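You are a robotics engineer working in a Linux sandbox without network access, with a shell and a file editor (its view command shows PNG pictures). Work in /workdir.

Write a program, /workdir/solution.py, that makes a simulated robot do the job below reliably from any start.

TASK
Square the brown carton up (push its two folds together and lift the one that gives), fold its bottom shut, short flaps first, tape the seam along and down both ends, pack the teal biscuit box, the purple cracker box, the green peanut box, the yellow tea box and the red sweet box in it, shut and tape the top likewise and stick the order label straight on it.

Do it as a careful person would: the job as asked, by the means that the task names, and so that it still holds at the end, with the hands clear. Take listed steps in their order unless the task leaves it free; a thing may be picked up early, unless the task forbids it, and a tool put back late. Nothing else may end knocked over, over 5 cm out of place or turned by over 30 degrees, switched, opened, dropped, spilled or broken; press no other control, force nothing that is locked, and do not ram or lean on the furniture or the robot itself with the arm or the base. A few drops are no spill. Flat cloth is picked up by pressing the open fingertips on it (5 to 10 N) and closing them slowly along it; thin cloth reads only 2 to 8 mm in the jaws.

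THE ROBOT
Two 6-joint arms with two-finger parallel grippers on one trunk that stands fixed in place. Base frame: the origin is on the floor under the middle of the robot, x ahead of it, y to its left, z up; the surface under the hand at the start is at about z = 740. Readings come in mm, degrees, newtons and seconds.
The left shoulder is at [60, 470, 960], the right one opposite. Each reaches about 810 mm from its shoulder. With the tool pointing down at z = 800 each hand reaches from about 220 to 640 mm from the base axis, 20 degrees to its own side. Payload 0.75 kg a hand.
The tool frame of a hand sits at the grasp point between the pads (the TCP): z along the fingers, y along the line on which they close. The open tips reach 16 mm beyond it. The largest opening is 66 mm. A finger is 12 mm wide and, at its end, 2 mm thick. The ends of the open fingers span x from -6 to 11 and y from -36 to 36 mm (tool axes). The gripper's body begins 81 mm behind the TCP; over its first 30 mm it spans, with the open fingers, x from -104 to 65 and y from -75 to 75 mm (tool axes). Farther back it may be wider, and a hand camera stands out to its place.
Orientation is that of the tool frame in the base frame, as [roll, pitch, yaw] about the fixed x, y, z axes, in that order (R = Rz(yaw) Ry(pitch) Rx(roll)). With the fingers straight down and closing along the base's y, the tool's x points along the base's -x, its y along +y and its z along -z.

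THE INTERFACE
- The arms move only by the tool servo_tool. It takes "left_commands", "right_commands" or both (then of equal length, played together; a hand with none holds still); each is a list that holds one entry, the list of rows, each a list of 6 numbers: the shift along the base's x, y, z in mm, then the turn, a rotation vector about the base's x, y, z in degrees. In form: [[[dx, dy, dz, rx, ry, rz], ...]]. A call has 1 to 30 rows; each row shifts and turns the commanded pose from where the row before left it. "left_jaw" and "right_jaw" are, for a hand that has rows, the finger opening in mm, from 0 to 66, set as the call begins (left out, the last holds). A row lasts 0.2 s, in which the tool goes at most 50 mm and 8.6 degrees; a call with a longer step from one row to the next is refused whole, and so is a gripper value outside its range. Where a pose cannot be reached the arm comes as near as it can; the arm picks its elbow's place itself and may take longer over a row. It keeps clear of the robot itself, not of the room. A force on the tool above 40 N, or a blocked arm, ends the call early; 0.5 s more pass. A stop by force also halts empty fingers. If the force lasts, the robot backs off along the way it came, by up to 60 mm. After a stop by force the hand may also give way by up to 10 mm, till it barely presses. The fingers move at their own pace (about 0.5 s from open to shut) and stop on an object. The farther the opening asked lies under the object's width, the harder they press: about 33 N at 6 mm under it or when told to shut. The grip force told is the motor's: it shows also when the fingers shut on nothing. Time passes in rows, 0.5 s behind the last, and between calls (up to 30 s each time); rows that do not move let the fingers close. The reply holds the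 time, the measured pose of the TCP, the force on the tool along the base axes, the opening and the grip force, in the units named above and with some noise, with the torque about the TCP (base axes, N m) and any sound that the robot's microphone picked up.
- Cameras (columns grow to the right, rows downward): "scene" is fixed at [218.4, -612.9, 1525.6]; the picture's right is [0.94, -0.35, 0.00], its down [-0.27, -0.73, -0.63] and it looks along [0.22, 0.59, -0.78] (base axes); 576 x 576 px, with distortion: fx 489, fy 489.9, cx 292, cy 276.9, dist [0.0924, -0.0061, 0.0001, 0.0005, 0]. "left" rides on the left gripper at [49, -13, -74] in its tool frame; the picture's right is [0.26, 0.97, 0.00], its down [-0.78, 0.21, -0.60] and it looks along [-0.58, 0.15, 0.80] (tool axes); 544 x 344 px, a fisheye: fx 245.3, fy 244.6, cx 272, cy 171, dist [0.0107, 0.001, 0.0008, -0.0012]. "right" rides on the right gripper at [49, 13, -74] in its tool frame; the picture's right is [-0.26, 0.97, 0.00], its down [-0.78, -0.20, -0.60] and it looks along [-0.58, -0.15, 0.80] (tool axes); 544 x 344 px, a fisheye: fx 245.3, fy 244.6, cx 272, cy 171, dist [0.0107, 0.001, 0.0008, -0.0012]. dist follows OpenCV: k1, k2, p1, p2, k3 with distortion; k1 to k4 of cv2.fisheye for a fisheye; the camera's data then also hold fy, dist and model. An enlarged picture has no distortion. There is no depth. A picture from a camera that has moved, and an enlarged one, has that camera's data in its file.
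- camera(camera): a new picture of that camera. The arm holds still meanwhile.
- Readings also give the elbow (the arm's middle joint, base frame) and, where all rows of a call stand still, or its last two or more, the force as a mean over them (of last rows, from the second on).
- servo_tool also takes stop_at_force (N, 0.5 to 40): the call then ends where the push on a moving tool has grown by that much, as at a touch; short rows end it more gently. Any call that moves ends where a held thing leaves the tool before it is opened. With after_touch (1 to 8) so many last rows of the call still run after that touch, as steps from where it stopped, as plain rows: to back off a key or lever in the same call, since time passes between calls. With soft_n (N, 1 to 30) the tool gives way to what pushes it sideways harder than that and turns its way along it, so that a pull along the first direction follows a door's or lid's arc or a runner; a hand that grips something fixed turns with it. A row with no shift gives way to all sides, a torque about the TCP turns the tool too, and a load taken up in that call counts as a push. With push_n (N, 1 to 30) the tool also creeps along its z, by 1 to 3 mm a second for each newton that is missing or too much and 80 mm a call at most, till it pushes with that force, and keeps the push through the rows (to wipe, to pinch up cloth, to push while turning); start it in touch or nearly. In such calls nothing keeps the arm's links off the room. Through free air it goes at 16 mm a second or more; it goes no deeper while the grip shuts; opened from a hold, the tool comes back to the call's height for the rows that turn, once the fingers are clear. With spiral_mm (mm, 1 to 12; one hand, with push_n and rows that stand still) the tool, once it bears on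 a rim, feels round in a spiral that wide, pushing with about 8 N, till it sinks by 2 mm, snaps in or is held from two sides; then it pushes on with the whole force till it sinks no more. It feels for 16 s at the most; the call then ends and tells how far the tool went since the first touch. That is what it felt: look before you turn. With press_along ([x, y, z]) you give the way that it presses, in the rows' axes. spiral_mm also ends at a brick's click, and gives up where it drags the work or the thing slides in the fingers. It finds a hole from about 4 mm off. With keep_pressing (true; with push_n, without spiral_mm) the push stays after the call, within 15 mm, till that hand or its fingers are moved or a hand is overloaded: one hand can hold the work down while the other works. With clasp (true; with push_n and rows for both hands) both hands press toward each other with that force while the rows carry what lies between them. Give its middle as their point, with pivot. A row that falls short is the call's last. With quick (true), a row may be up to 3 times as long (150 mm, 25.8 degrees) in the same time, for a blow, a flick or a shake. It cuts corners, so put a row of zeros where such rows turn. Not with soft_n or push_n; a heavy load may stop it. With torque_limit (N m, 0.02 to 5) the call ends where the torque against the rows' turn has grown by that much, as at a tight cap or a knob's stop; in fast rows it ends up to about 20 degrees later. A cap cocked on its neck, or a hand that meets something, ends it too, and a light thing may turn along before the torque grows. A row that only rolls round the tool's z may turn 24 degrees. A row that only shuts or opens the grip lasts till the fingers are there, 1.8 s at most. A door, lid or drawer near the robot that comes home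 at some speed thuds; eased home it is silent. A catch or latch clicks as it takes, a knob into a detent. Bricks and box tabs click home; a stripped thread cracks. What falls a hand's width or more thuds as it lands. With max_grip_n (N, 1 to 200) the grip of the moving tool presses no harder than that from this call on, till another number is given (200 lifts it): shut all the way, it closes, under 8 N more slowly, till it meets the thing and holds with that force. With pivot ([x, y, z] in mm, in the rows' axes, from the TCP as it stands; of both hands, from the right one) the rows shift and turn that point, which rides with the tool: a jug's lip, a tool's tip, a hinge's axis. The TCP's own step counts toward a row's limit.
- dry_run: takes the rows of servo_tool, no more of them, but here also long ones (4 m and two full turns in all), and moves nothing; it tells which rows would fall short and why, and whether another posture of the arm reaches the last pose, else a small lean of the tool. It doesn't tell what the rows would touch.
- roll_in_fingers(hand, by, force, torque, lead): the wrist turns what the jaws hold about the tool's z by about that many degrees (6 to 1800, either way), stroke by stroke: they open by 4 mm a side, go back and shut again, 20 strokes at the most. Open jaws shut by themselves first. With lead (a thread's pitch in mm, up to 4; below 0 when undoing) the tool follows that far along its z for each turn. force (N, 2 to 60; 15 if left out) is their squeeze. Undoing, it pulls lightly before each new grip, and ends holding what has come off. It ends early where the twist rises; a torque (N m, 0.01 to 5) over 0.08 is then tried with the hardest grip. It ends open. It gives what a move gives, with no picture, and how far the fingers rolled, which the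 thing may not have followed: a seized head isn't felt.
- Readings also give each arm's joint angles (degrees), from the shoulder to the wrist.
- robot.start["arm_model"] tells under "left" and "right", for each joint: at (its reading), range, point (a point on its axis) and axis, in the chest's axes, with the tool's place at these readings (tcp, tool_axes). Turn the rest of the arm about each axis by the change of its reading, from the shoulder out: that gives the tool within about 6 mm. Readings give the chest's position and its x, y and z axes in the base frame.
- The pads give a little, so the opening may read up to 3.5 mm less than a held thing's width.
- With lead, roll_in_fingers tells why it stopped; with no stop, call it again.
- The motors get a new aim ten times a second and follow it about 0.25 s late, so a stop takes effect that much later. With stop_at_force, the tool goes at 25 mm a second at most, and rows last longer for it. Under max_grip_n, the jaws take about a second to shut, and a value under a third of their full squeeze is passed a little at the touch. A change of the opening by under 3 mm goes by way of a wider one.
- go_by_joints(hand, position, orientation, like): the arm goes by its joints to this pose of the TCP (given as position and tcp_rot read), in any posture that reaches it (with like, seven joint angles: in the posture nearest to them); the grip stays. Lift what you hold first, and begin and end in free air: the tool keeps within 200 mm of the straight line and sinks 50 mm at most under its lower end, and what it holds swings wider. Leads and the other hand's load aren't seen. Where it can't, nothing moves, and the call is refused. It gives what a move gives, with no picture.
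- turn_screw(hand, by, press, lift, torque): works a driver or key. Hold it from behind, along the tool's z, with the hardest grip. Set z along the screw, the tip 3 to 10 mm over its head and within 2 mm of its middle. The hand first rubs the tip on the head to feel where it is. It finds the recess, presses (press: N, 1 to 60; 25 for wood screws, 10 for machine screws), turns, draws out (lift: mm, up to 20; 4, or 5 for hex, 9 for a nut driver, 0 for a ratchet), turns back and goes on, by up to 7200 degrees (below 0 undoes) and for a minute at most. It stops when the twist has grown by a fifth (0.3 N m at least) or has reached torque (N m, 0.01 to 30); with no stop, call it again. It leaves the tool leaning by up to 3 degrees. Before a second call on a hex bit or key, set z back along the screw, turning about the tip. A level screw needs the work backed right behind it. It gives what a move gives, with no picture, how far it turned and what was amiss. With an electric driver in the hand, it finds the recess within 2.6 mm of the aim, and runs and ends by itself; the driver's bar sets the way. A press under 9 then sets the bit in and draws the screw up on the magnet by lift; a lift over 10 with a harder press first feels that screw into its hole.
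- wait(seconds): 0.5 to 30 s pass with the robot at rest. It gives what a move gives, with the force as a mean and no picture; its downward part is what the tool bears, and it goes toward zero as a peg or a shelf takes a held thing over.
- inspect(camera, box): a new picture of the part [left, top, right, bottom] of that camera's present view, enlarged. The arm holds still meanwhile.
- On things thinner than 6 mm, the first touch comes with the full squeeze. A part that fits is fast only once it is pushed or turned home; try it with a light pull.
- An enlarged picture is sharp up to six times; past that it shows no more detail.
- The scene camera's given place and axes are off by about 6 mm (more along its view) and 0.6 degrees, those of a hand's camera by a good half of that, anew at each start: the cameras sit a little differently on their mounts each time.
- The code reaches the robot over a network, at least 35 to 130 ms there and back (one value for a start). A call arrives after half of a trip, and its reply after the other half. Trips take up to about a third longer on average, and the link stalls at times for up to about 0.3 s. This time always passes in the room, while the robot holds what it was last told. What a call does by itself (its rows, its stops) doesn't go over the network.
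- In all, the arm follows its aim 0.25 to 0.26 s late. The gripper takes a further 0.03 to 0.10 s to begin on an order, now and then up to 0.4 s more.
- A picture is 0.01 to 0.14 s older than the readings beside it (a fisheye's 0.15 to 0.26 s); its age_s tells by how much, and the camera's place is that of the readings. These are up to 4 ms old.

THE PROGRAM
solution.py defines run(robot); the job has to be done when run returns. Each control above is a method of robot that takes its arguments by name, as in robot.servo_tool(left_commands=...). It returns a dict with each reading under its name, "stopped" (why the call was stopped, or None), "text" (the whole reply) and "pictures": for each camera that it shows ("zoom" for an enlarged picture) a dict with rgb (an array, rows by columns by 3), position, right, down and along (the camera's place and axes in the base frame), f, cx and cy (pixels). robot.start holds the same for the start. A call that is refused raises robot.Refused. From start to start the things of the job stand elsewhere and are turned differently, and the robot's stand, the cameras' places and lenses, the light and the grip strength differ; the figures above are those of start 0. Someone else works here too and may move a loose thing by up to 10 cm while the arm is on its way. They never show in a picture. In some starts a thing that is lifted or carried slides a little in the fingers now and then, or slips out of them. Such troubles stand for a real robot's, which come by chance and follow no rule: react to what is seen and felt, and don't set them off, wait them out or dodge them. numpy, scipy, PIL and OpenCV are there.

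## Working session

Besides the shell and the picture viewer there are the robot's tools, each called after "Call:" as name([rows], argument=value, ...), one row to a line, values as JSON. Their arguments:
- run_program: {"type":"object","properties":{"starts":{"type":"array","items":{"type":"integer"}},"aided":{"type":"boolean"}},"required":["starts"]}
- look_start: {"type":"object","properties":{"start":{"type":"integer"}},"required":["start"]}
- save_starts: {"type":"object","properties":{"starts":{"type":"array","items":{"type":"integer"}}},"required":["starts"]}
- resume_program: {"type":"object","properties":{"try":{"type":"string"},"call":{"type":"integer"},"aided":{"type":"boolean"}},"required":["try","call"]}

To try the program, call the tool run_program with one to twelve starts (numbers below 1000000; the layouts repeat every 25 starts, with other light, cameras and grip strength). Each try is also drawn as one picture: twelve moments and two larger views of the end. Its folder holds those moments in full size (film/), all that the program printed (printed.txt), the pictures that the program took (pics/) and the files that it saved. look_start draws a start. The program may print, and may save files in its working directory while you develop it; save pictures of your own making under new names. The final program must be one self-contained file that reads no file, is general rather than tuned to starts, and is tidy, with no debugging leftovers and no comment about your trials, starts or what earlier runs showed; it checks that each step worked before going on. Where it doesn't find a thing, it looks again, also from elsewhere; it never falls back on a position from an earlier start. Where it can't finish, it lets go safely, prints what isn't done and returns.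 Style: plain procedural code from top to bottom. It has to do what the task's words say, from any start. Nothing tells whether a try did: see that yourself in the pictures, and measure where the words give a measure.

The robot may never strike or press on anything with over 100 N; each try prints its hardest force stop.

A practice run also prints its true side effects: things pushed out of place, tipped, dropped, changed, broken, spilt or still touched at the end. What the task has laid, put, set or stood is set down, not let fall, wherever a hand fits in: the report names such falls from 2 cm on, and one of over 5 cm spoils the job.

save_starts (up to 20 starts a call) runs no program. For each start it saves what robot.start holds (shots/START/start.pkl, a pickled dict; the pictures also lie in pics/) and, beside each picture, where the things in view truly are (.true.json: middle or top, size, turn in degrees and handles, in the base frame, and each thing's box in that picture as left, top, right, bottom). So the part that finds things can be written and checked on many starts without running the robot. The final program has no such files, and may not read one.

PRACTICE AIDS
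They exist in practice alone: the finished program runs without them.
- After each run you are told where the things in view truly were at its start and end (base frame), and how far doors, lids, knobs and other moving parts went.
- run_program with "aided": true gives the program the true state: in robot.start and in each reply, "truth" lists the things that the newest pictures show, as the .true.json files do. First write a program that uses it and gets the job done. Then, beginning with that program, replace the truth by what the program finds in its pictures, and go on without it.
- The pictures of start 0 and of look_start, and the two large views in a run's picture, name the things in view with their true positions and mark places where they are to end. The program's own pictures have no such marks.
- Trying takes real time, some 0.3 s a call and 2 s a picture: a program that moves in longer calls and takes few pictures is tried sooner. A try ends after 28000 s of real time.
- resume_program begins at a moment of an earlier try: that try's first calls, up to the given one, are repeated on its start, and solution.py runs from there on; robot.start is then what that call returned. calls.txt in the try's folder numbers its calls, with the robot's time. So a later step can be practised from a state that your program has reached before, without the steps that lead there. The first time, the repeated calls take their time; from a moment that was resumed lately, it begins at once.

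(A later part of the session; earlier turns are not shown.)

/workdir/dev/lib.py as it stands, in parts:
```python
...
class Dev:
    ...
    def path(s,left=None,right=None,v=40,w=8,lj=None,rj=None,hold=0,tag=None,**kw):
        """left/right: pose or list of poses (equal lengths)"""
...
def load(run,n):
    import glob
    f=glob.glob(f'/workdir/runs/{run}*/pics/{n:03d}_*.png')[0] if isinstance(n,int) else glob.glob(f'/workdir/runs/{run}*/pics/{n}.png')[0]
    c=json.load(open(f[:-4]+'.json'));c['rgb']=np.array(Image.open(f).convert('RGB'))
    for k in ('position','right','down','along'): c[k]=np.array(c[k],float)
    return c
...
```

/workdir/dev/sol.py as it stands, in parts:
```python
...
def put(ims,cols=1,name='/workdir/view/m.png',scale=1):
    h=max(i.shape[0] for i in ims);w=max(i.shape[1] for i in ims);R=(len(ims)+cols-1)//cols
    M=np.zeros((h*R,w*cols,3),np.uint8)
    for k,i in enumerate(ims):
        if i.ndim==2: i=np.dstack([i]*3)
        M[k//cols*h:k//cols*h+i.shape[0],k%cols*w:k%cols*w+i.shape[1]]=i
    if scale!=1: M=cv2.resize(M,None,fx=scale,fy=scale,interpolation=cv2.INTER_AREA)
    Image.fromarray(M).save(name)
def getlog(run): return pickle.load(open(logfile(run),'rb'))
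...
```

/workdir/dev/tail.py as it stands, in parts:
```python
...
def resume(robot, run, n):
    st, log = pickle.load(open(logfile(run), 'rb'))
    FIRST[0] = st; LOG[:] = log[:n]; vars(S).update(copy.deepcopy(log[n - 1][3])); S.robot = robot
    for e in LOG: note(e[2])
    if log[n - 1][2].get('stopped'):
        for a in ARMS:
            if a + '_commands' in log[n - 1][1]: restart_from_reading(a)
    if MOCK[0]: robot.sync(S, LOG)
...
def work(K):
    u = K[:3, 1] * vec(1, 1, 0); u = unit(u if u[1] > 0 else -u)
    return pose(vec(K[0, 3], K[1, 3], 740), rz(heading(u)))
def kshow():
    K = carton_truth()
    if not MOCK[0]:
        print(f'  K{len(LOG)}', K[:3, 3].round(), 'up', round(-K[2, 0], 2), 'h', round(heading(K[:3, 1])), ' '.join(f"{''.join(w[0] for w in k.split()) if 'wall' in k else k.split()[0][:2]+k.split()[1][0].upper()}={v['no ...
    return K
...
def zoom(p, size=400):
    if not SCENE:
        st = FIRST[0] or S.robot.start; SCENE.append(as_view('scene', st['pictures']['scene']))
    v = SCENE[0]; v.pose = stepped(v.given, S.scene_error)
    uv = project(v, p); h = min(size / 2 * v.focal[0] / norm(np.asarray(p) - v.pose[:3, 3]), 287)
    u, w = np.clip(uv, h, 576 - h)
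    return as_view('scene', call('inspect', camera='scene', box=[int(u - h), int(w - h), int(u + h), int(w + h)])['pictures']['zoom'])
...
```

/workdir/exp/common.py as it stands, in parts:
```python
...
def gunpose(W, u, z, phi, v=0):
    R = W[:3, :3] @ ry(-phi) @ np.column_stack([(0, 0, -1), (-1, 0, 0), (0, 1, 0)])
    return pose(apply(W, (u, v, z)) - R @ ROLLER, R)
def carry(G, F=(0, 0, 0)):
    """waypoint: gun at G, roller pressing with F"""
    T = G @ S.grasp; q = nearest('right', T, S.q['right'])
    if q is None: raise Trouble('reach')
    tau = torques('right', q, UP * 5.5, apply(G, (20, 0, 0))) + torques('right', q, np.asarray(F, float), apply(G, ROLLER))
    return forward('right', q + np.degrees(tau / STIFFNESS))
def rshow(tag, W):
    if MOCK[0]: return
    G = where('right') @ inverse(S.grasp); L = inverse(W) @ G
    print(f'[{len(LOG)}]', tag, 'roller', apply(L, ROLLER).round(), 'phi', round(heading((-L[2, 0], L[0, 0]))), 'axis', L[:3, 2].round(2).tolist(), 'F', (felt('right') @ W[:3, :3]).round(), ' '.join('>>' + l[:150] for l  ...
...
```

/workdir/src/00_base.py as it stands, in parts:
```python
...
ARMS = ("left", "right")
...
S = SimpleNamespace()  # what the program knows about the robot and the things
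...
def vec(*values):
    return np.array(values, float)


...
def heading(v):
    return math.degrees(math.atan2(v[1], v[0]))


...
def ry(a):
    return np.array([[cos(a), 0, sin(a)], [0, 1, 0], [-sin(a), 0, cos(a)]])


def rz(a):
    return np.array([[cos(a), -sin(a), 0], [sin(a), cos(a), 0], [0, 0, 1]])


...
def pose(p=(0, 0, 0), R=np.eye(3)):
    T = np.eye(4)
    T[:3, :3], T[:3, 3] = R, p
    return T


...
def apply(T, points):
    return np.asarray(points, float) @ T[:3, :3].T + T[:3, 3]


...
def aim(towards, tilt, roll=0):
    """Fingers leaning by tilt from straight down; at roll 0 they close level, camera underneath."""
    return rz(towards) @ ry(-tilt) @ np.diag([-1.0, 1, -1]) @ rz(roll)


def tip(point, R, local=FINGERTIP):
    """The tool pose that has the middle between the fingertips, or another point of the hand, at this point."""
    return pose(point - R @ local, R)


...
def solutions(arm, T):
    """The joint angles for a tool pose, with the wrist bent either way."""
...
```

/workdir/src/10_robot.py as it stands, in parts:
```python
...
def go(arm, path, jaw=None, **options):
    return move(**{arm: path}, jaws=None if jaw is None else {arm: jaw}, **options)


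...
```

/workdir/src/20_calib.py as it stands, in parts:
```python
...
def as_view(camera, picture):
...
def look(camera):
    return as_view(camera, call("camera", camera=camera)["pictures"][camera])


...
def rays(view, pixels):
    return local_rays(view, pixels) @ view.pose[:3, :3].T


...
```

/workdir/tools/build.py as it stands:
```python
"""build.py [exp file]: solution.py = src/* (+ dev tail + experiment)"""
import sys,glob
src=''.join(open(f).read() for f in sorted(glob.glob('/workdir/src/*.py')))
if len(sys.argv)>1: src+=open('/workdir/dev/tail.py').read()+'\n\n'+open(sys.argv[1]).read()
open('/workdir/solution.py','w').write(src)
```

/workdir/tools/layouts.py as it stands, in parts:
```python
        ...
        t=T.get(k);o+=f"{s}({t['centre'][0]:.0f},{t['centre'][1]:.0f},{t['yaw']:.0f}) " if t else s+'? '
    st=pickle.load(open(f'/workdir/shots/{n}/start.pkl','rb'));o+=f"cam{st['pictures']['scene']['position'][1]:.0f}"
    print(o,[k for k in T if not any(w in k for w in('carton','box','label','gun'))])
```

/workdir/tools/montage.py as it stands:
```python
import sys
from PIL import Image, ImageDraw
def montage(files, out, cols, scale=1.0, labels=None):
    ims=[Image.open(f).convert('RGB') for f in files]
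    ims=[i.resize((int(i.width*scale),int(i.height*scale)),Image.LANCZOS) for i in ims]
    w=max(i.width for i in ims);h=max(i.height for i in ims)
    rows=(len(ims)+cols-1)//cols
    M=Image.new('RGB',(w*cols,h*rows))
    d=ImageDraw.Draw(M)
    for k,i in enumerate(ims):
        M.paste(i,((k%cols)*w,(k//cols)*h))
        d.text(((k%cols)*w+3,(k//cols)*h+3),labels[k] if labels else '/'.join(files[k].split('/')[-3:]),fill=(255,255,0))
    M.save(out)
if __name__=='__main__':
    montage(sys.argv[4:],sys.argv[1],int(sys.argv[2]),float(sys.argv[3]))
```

```bash
cd /workdir; ls runs/048_start2/pics runs/048_start2/film; python tools/last.py 6 2 0.9 048_start2 2>&1 | tail -2; cat tools/last.py
```

```text
runs/048_start2/film:
00_201s.png
01_201s.png
02_214s.png
03_214s.png
04_214s.png
05_226s.png
06_226s.png
07_239s.png
08_239s.png
09_239s.png
10_244s.png
11_244s.png

runs/048_start2/pics:
185_left.json
185_left.png
188_left.json
188_left.png
189_zoom.json
189_zoom.png
192_left.json
192_left.png
193_zoom.json
193_zoom.png
201_left.json
201_left.png
202_zoom.json
202_zoom.png
import sys,glob,subprocess
# montage of the last n pictures of the newest (or named) run
n=int(sys.argv[1]);cols=sys.argv[2];sc=sys.argv[3];run=sys.argv[4] if len(sys.argv)>4 else sorted(glob.glob('/workdir/runs/*'))[-1].split('/')[-1]
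f=sorted(glob.glob(f'/workdir/runs/{run}*/pics/*.png'))[-n:]
subprocess.run(['python','/workdir/tools/montage.py','/workdir/view/m.png',cols,sc]+f)
```

View /workdir/view/m.png

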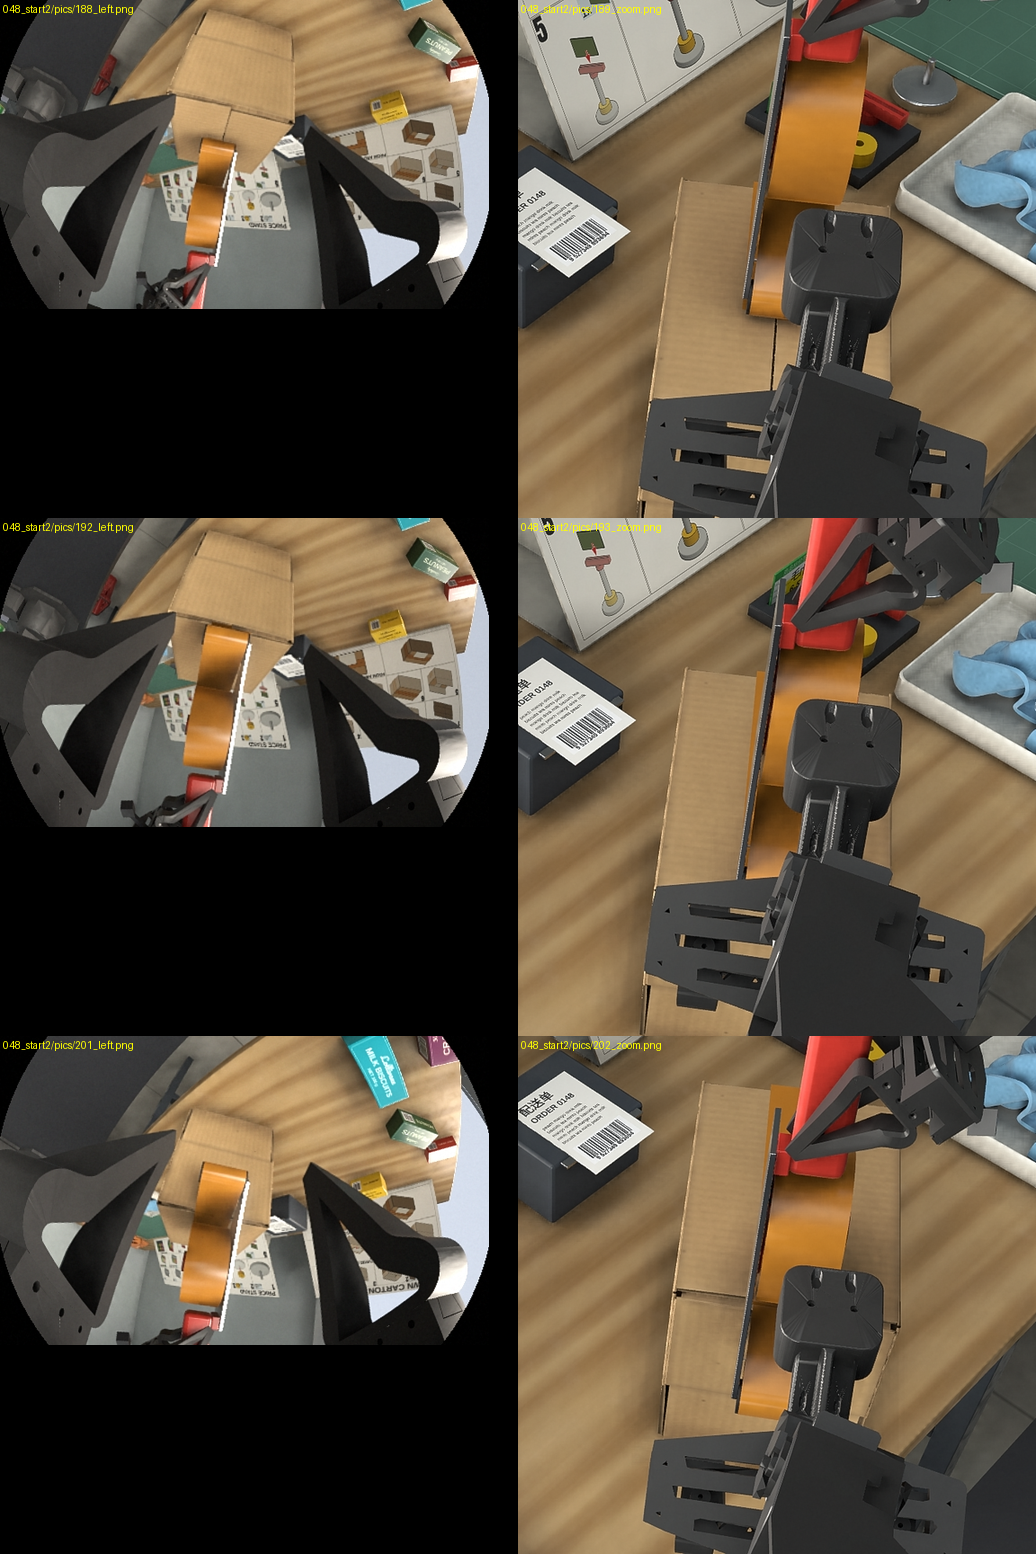

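```bash
cd /workdir
cat > exp/tape3.py <<'E'
def run(robot):
    resume(robot, '048', 150)
    W = work(kshow()); h = heading(W[:3, 0])
    go('right', [carry(gunpose(W, 160, 230, 8)), carry(gunpose(W, 100, 300, 8))], speed=12); rshow('up', W); kshow()
    go('right', vec(5, -15, 95, 0, 50, -150), speed=30, turn=6); rshow('away', W); look('left')
    zoom(apply(W, (40, 0, 170)), 330)
    go('left', tip(apply(W, (200, 0, 330)), aim(h + 180, 20))); look('left')
    go('left', tip(apply(W, (200, 60, 210)), aim(h + 180, 60))); look('left')
    go('right', vec(30, -15, 100, 0, 50, -150), speed=30, turn=6); look('right')
E
cat exp/common.py exp/tape3.py > /tmp/e.py; python tools/build.py /tmp/e.py; timeout 100 python tools/mock2.py; tail -5 runs/048_start2/calls.txt | cut -c1-200
```

```text
!! call 157 left margin 46 q5 17 jump 48 [  78.1    3.9  127.1 -119.2   22.1  128.6] [221.1  23.3 964.6]
mock ok, time 15 calls 160
146 241.0 s servo_tool
147 242.6 s servo_tool
148 244.0 s servo_tool
149 244.0 s camera
150 244.1 s inspect
```

```bash
cd /workdir; sed -i "s/go('left', tip(apply(W, (200, 60, 210)), aim(h + 180, 60)))/go('left', posture('left', tip(apply(W, (200, -20, 190)), aim(h + 190, 45))))/" exp/tape3.py; cat exp/common.py exp/tape3.py > /tmp/e.py; python tools/build.py /tmp/e.py; timeout 100 python tools/mock2.py
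```

```text
mock ok, time 15 calls 160
```

Call:
resume_program(try="048_start2", call=150, aided=true)

```text
start 2: the program ran to its end; ended at 259 s after 10 calls; force stops 0; side effects: tape gun is still touched; picture: runs/049_start2/film.png
truly, at the start (base frame, mm): brown carton middle [434.0, 50.0, 742.0], turned -90.0 degrees; teal biscuit box middle [359.0, 225.0, 758.0], turned 2.0 degrees; brown carton inside top [384.0, 50.0, 818.0], turned -90.0 degrees; purple cracker box middle [319.0, 326.0, 760.0], turned 175.0 degrees; green peanut box middle [509.0, 253.0, 757.0], turned -135.0 degrees; yellow tea box middle [667.0, 123.0, 761.0], turned 96.0 degrees; red sweet box middle [606.0, 313.0, 753.0], turned -93.0 degrees; order label middle [649.0, -145.0, 815.0], turned -90.0 degrees; brown carton back bottom flap middle [340.0, -100.0, 751.0], turned to 0.0 degrees (shut 90.0, open 0.0); brown carton front bottom flap middle [340.0, 50.0, 742.0], turned to 0.0 degrees (shut 90.0, open 0.0); brown carton back wall middle [434.0, -100.0, 751.0], turned to 178.0 degrees (shut 90.0, open 0.0); brown carton left bottom flap middle [344.0, 85.0, 748.0], turned to 0.0 degrees (shut 90.0, open 0.0); brown carton left wall middle [434.0, 85.0, 748.0], turned to 2.0 degrees (shut 90.0, open 0.0); brown carton back top flap middle [528.0, -100.0, 751.0], turned to 0.0 degrees (shut 90.0, open 0.0); brown carton front top flap middle [528.0, 50.0, 742.0], turned to 0.0 degrees (shut 90.0, open 0.0); brown carton left top flap middle [524.0, 85.0, 748.0], turned to 0.0 degrees (shut 90.0, open 0.0)
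truly, at the end (base frame, mm): brown carton middle [334.0, -156.0, 871.0], turned -55.0 degrees; teal biscuit box middle [356.0, 227.0, 758.0], turned 3.0 degrees; brown carton inside top [396.0, -111.0, 921.0], turned -55.0 degrees; purple cracker box middle [319.0, 326.0, 760.0], turned 175.0 degrees; green peanut box middle [509.0, 253.0, 757.0], turned -135.0 degrees; yellow tea box middle [667.0, 123.0, 761.0], turned 96.0 degrees; red sweet box middle [606.0, 313.0, 753.0], turned -93.0 degrees; order label middle [649.0, -145.0, 815.0], turned -90.0 degrees; red tape gun middle [478.0, -230.0, 1152.0], turned 11.0 degrees; brown carton left wall middle [334.0, -22.0, 871.0], turned to 87.9 degrees (shut 90.0, open 0.0); brown carton left bottom flap middle [354.0, -54.0, 922.0], turned to 91.3 degrees (shut 90.0, open 0.0); brown carton left top flap middle [333.0, -22.0, 782.0], turned to -0.0 degrees (shut 90.0, open 0.0); brown carton back bottom flap middle [431.0, -93.0, 927.0], turned to 90.4 degrees (shut 90.0, open 0.0); brown carton front bottom flap middle [365.0, -133.0, 927.0], turned to 90.4 degrees (shut 90.0, open 0.0); brown carton back wall middle [462.0, -71.0, 871.0], turned to 92.1 degrees (shut 90.0, open 0.0); brown carton right bottom flap middle [442.0, -173.0, 919.0], turned to 95.9 degrees (shut 90.0, open 0.0)
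truly, parts that move: brown carton back bottom flap turns from 90 (shut) to 0 (open) degrees: 0 at the start, 0 to 90.5 on the way, 90.4 at the end; brown carton front bottom flap turns from 90 (shut) to 0 (open) degrees: 0 at the start, 0 to 90.4 on the way, 90.4 at the end; brown carton back wall turns from 90 (shut) to 0 (open) degrees: 178 at the start, 92.1 to 178 on the way, 92.1 at the end; brown carton left bottom flap turns from 90 (shut) to 0 (open) degrees: 0 at the start, 0 to 91.8 on the way, 91.3 at the end; brown carton left wall turns from 90 (shut) to 0 (open) degrees: 2 at the start, 2 to 87.9 on the way, 87.9 at the end; brown carton back top flap turns from 90 (shut) to 0 (open) degrees: 0 at the start, 0 to 0.4 on the way, 0.4 at the end; brown carton front top flap turns from 90 (shut) to 0 (open) degrees: 0 at the start, 0 to 0 on the way, 0 at the end; brown carton left top flap turns from 90 (shut) to 0 (open) degrees: 0 at the start, 0 to 0 on the way, -0 at the end
  K150 [ 399. -113.  871.] up 1.0 h 125 baB=90 bw=92 frB=90 leB=91 riB=96
[151] up roller [101.  -1. 304.] phi 8 axis [0.0, 1.0, -0.01] F [ -4.  12. -15.] 
  K151 [ 398. -114.  871.] up 1.0 h 125 baB=90 bw=92 frB=90 leB=91 riB=96
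[152] away roller [-483.    9.  419.] phi -83 axis [-0.31, 0.24, 0.92] F [ -5. -10.   1.]
```

```bash
cd /workdir; python tools/last.py 5 2 1 049_start2
```

```text
(no output)
```

View /workdir/view/m.png

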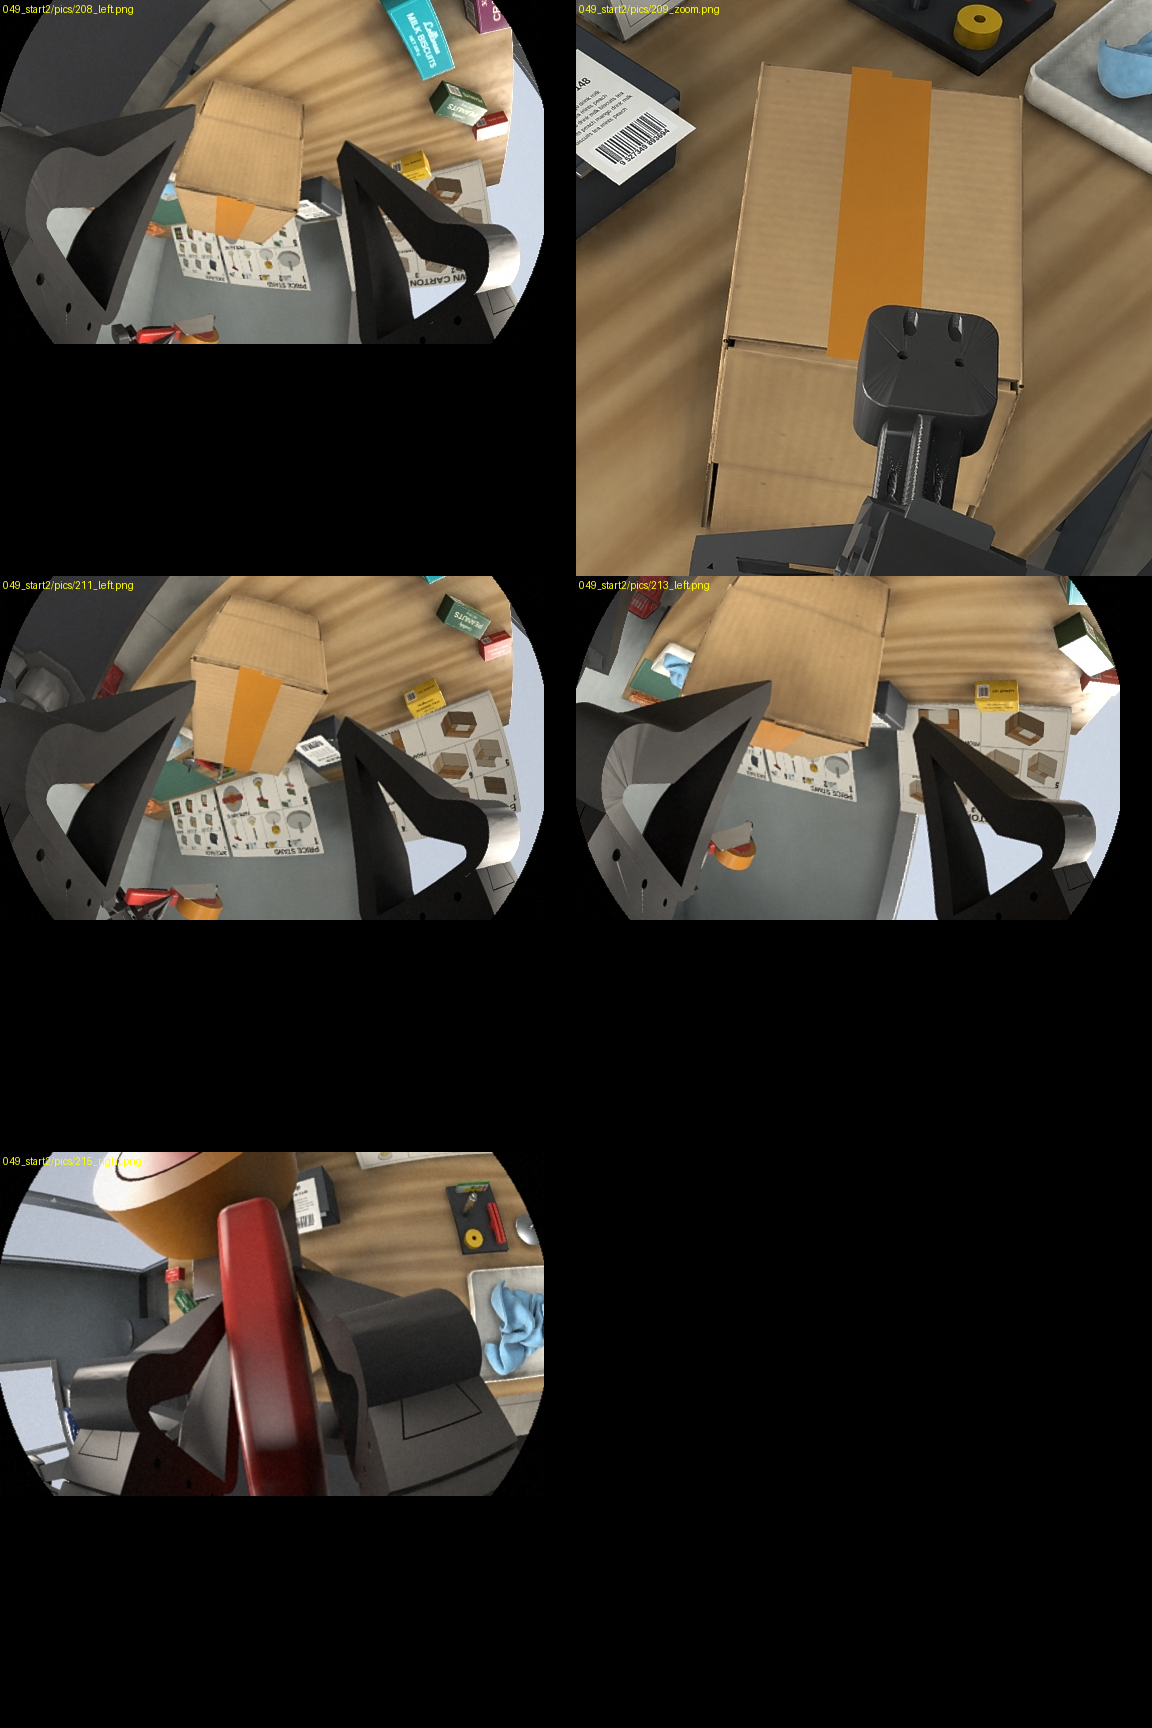

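```bash
cd /workdir; cat runs/047_start2/printed.txt | cut -c1-220; python - <<'E'
import sys; sys.path.insert(0,'dev')
from sol import *
st,log=getlog('049_start2')
for n,(name,kw,r,s) in enumerate(log):
    if n>=118 and 'text' in r:
        ls=[l for l in r['text'].split('\n') if 'heard' in l or 'sound' in l]
        if ls: print(n+1,name,ls)
print([k for k in log[146][2].keys()])
print(log[146][2]['text'])
E
```

```text
  K119 [390. -98. 884.] up 0.99 h 124 baB=81 bw=91 frB=90 leB=94 riB=96
  K120 [ 400. -112.  871.] up 1.0 h 125 baB=52 bw=92 frB=53 leB=89
[123] hold |L [ 79  -2 192] e[-1 -2  3] r0 F[ 0  0 26] w62
  K123 [ 399. -112.  871.] up 1.0 h 125 baB=90 bw=92 frB=90 leB=90 riB=96
[  17.4   -2.5  134.1  -27.3   18.3 -141. ] [ 13.4   5.3  75.4  22.1  62.9 -22.1]
sweep [90, 107, 123, 139, 153, 170, 188, 209, 231, 254, 278, 303, 302, 299, 297, 296, 295, 294, 293, 288, 280, 271, 262, 253, 244, 233, 215, 196, 177, 158, 139, 120, 102, 85, 68, 52] [ 328.3 -533.9  816. ] [ 689.7 -219.4
[125] near roller [-164.   -3.  220.] phi 8 axis [-0.0, 1.0, -0.01] F [  4.  10. -10.] 
  tool in gun [-54.7 -12.9  -7.1] beta 50 {'yaw': 122.0, 'tilt': 90}
[128] before roller [-137.   -3.  145.] phi 8 axis [0.0, 1.0, -0.01] F [ -5. -12.  -2.] 
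[129] touch roller [-124.   -4.  145.] phi 8 axis [-0.0, 1.0, -0.01] F [ -7. -11.  -2.] 
  K129 [ 399. -112.  871.] up 1.0 h 125 baB=90 bw=92 frB=90 leB=92 riB=96
[130] up roller [-118.   -3.  194.] phi 9 axis [-0.0, 1.0, -0.01] F [-3. -3. -8.] 
  K130 [ 399. -112.  871.] up 1.0 h 125 baB=90 bw=92 frB=90 leB=92 riB=96
[131] over roller [-115.    1.  198.] phi 5 axis [-0.01, 1.0, -0.0] F [ -7. -10.   5.] >>heard: rip
  K131 [ 399. -112.  871.] up 1.0 h 125 baB=90 bw=92 frB=90 leB=92 riB=96
[132] top roller [-44.  -1. 200.] phi 8 axis [0.0, 1.0, -0.0] F [ -1. -10.   5.] >>heard: rip
  K132 [ 399. -112.  871.] up 1.0 h 125 baB=90 bw=92 frB=90 leB=92 riB=96
  tool in gun [-54.6 -12.6  -7.8] beta 50 {'yaw': 129.0, 'tilt': 89}
131 servo_tool ['heard: rip']
132 servo_tool ['heard: rip']
135 servo_tool ['heard: rip']
139 servo_tool ['heard: rip']
140 servo_tool ['heard: rip']
147 servo_tool ['heard: snap']
['stopped', 'text', 'time_s', 'left_position', 'left_tcp_rot', 'left_contact_force', 'left_moment', 'left_gripper_width', 'left_grasp_force', 'left_joint angles', 'left_elbow', 'right_position', 'right_tcp_rot', 'right_contact_force', 'right_moment', 'right_gripper_width', 'right_grasp_force', 'right_joint angles', 'right_elbow', "right joints allow a turn about the tool's z of", 'chest position', 'chest axes', 'heard', 'stops so far', 'truth', 'pictures']
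time_s: 242.6
left_position: [226.7, 143.6, 981.8]
left_tcp_rot: [176.1, 24.1, 122.0]
left_contact_force: [2.4, -6.1, -0.2]
left_moment: [0.19, 0.08, 0.02]
left_gripper_width: 62.2
left_grasp_force: 0.0
left_joint angles: [67.0, -10.2, 0.0, 120.1, -10.2, 47.4, 15.2]
left_elbow: [61.9, 465.0, 1266.0]
right_position: [354.7, -34.9, 1083.8]
right_tcp_rot: [163.7, 39.1, -158.1]
right_contact_force: [2.8, 5.5, 8.2]
right_moment: [0.15, 0.45, -0.07]
right_gripper_width: 21.8
right_grasp_force: 26.8
right_joint angles: [58.9, 6.9, 0.0, 86.6, -11.2, 46.0, 36.0]
right_elbow: [108.9, -389.0, 1251.2]
right joints allow a turn about the tool's z of: [140.0, -210.0]
chest position: [0.0, -0.2, 960.1]
chest axes: [[1.0, 0.0, 0.0001], [0.0, 1.0, 0.0], [-0.0001, 0.0, 1.0]]
heard: snap
stops so far: 1, the hardest at 40 N
```

```bash
cd /workdir; python - <<'E'
import sys; sys.path.insert(0,'dev')
from sol import *
a=np.array(Image.open('runs/049_start2/pics/209_zoom.png').convert('RGB'))
b=np.array(Image.open('runs/049_start2/pics/211_left.png').convert('RGB'))
put([cv2.resize(a[40:140,230:400],None,fx=4,fy=4,interpolation=cv2.INTER_CUBIC),cv2.resize(b[60:210,180:340],None,fx=4,fy=4,interpolation=cv2.INTER_CUBIC)],2)
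E
```

```text
(no output)
```

View /workdir/view/m.png

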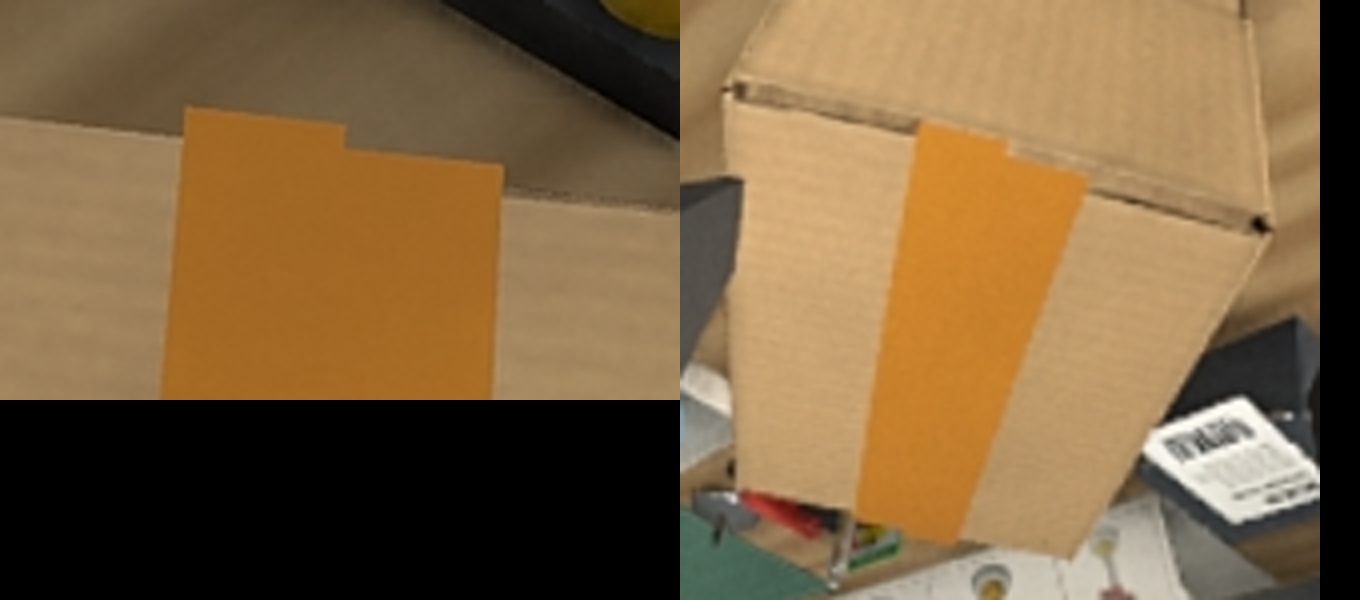

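```bash
cd /workdir; python - <<'E'
import sys; sys.path.insert(0,'dev')
from sol import *
exec(open('exp/common.py').read())
grasp=pose((-54.6,-12.6,-7.8), ry(-50) @ aim(0, 0, 180))
for c,h in (((399,-112),125),((420,-200),125),((420,-200),135),((450,-200),125),((450,-200),110),((450,-250),110),((450,-120),140)):
  W=pose((*c,740),rz(h))
  for top in (189,117):
    o=f'{c} {h} {top}: '
    for u,z,phi in ((-125.5,top-45,45),(125.5,top-45,-30),(125.5,top-45,-40),(125.5,top-45,-52),(125.5,top-45,-60)):
        T=gunpose(W,u,z,phi)@grasp; s=solutions('right',T)
        o+=f' | {phi}: '+(str(s[0].round().astype(int))+' w'+str((T[:3,3]-200*T[:3,2]).round().astype(int)) if s else 'no')
    print(o)
E
```

```text
(399, -112) 125 189:  | 45: [ -5  26  83  61  71 -44] w[ 529 -508 1104] | -30: [ 80  34  51 -47  83  35] w[ 147   38 1205] | -40: [ 84  47  33 -54  93  27] w[ 116   82 1176] | -52: no | -60: no
(399, -112) 125 117:  | 45: [ -5  32  88  64  66 -54] w[ 529 -508 1032] | -30: [ 80  34  64 -49  74  45] w[ 147   38 1133] | -40: [ 84  45  49 -54  85  39] w[ 116   82 1104] | -52: no | -60: no
(420, -200) 125 189:  | 45: [-14  33  71  58  82 -44] w[ 550 -596 1104] | -30: [ 76  15  81 -48  72  40] w[ 168  -50 1205] | -40: [ 81  23  74 -55  80  39] w[ 137   -6 1176] | -52: [ 85  34  66 -62  88  36] w[ 105   40 1129] | -60: [ 87  41  60 -66  93  33] w[  86   66 1091]
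(420, -200) 125 117:  | 45: [-14  38  76  60  77 -54] w[ 550 -596 1032] | -30: [ 76  18  91 -52  64  50] w[ 168  -50 1133] | -40: [ 81  26  83 -57  73  49] w[ 137   -6 1104] | -52: [ 85  38  73 -62  83  46] w[ 105   40 1057] | -60: [ 87  46  65 -66  89  43] w[  86   66 1019]
(420, -200) 135 189:  | 45: [-10  49  43  57  93 -37] w[ 617 -568 1104] | -30: [ 77   5  94 -48  64  37] w[ 146  -96 1205] | -40: [ 83  12  90 -56  71  40] w[ 108  -58 1176] | -52: [ 89  21  86 -64  80  41] w[  68  -19 1129] | -60: [ 92  28  83 -68  85  40] w[  45    4 1091]
(420, -200) 135 117:  | 45: [-10  52  51  57  87 -46] w[ 617 -568 1032] | -30: [ 77   9 103 -54  55  48] w[ 146  -96 1133] | -40: [ 83  16  99 -60  65  51] w[ 108  -58 1104] | -52: [ 89  27  92 -66  75  51] w[  68  -19 1057] | -60: [ 92  34  87 -69  81  50] w[  45    4 1019]
(450, -200) 125 189:  | 45: [-14  40  59  58  84 -40] w[ 580 -596 1104] | -30: [ 72  17  78 -47  70  36] w[ 198  -50 1205] | -40: [ 77  24  72 -55  78  36] w[ 167   -6 1176] | -52: [ 82  34  64 -62  86  34] w[ 135   40 1129] | -60: [ 84  41  59 -67  90  32] w[ 116   66 1091]
(450, -200) 125 117:  | 45: [-14  44  65  59  79 -49] w[ 580 -596 1032] | -30: [ 72  19  88 -52  62  47] w[ 198  -50 1133] | -40: [ 77  27  81 -57  71  47] w[ 167   -6 1104] | -52: [ 82  38  71 -63  81  44] w[ 135   40 1057] | -60: [ 84  46  64 -67  86  41] w[ 116   66 1019]
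(450, -200) 110 189:  | 45: [-19  21  92  62  70 -47] w[ 473 -617 1104] | -30: [ 69  34  51 -48  86  37] w[ 245   10 1205] | -40: [ 73  47  32 -55  96  29] w[ 227   60 1176] | -52: no | -60: no
(450, -200) 110 117:  | 45: [-19  27  97  66  65 -58] w[ 473 -617 1032] | -30: [ 69  34  64 -49  77  47] w[ 245   10 1133] | -40: [ 73  46  49 -54  87  41] w[ 227   60 1104] | -52: no | -60: no
(450, -250) 110 189:  | 45: [-25  24  87  60  75 -48] w[ 473 -667 1104] | -30: [ 67  22  70 -48  79  41] w[ 245  -40 1205] | -40: [ 71  32  60 -54  88  38] w[ 227   10 1176] | -52: [ 75  45  46 -62  97  31] w[ 207   63 1129] | -60: [ 76  55  34 -67 102  24] w[ 197   93 1091]
(450, -250) 110 117:  | 45: [-25  30  92  63  70 -58] w[ 473 -667 1032] | -30: [ 67  24  80 -51  71  51] w[ 245  -40 1133] | -40: [ 71  34  70 -55  81  48] w[ 227   10 1104] | -52: [ 75  47  55 -61  91  41] w[ 207   63 1057] | -60: [ 76  57  43 -65  97  35] w[ 197   93 1019]
(450, -120) 140 189:  | 45: no | -30: [ 76  17  78 -45  62  28] w[ 168  -41 1205] | -40: [ 82  23  75 -54  69  31] w[ 126   -6 1176] | -52: [ 87  31  70 -63  77  32] w[  83   30 1129] | -60: [ 90  37  67 -69  81  32] w[  59   50 1091]
(450, -120) 140 117:  | 45: no | -30: [ 76  19  88 -51  54  39] w[ 168  -41 1133] | -40: [ 82  26  83 -59  62  42] w[ 126   -6 1104] | -52: [ 87  35  77 -66  72  43] w[  83   30 1057] | -60: [ 90  42  72 -71  78  41] w[  59   50 1019]
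```

```bash
cd /workdir; python - <<'E'
import sys; sys.path.insert(0,'dev')
from sol import *
ims=[pickle.load(open(f'shots/{n}/start.pkl','rb'))['pictures']['scene']['rgb'] for n in (0,2,3,11)]
put(ims,2)
E
```

```text
(no output)
```

View /workdir/view/m.png

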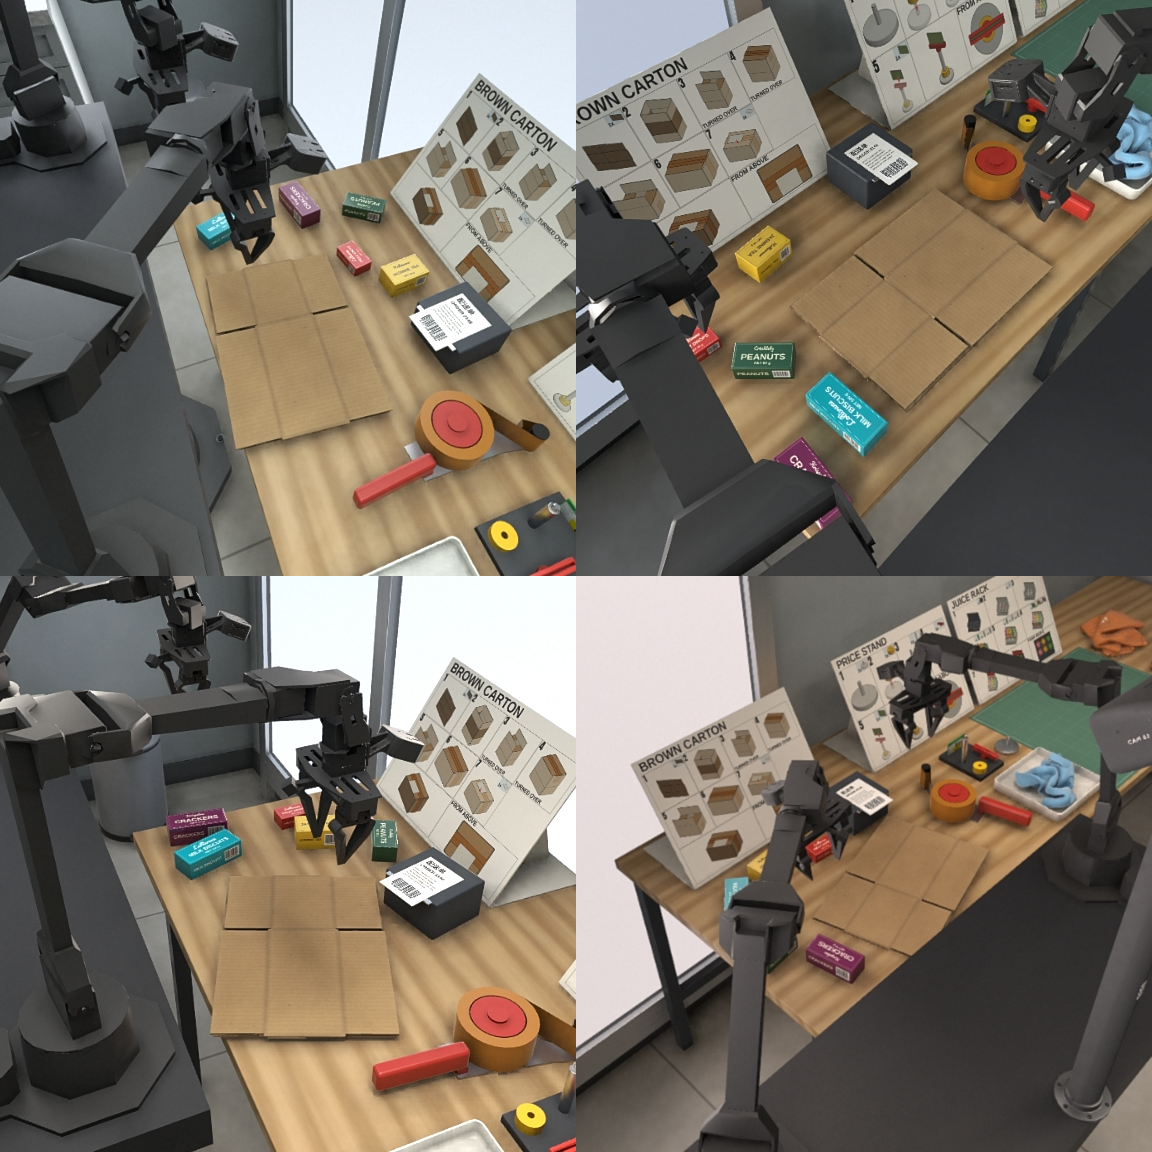

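```bash
cd /workdir; python - <<'E'
import sys; sys.path.insert(0,'dev')
from sol import *
S.offset={a:np.zeros(6) for a in ARMS};S.mount=dict(S.offset);S.scene_error=np.zeros(6)
P=[pickle.load(open(f'shots/{n}/start.pkl','rb'))['pictures']['scene'] for n in range(25)]
v=as_view('scene',P[11]);print(v.pose[:3,3])
for uv in ((534,519),(500,300)):
  d=rays(v,uv);print([ (v.pose[:3,3]+d*(z-v.pose[2,3])/d[2]).round() for z in (830,)])
for n,p in enumerate(P): print(n,np.round(p['position']),end='; ')
put([cv2.resize(p['rgb'],(288,288),interpolation=cv2.INTER_AREA) for p in P],5)
E
```

```text
[-409.6  732.  1982.2]
[array([-241.,  -17.,  830.])]
[array([  63., -409.,  830.])]
0 [ 218. -613. 1526.]; 1 [ 246. -825. 1382.]; 2 [  70.  458. 1585.]; 3 [   43. -1153.  1591.]; 4 [  61.  544. 1543.]; 5 [ 258. -602. 1482.]; 6 [ 139. -565. 1533.]; 7 [ 239. -607. 1448.]; 8 [ 247. -652. 1422.]; 9 [ 342. -579. 1405.]; 10 [ 291. -570. 1420.]; 11 [-410.  732. 1982.]; 12 [  31.  362. 1555.]; 13 [ 192.  780. 1630.]; 14 [ 190. -504. 1558.]; 15 [ 140. -817. 1349.]; 16 [  19.  967. 1502.]; 17 [ 248. -801. 1381.]; 18 [ 255. -579. 1568.]; 19 [ 238. -620. 1552.]; 20 [ 254.  703. 1334.]; 21 [  34. 1001. 1510.]; 22 [ 366.  798. 1306.]; 23 [ 243.  532. 1432.]; 24 [ 199. -683. 1392.]; 
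```

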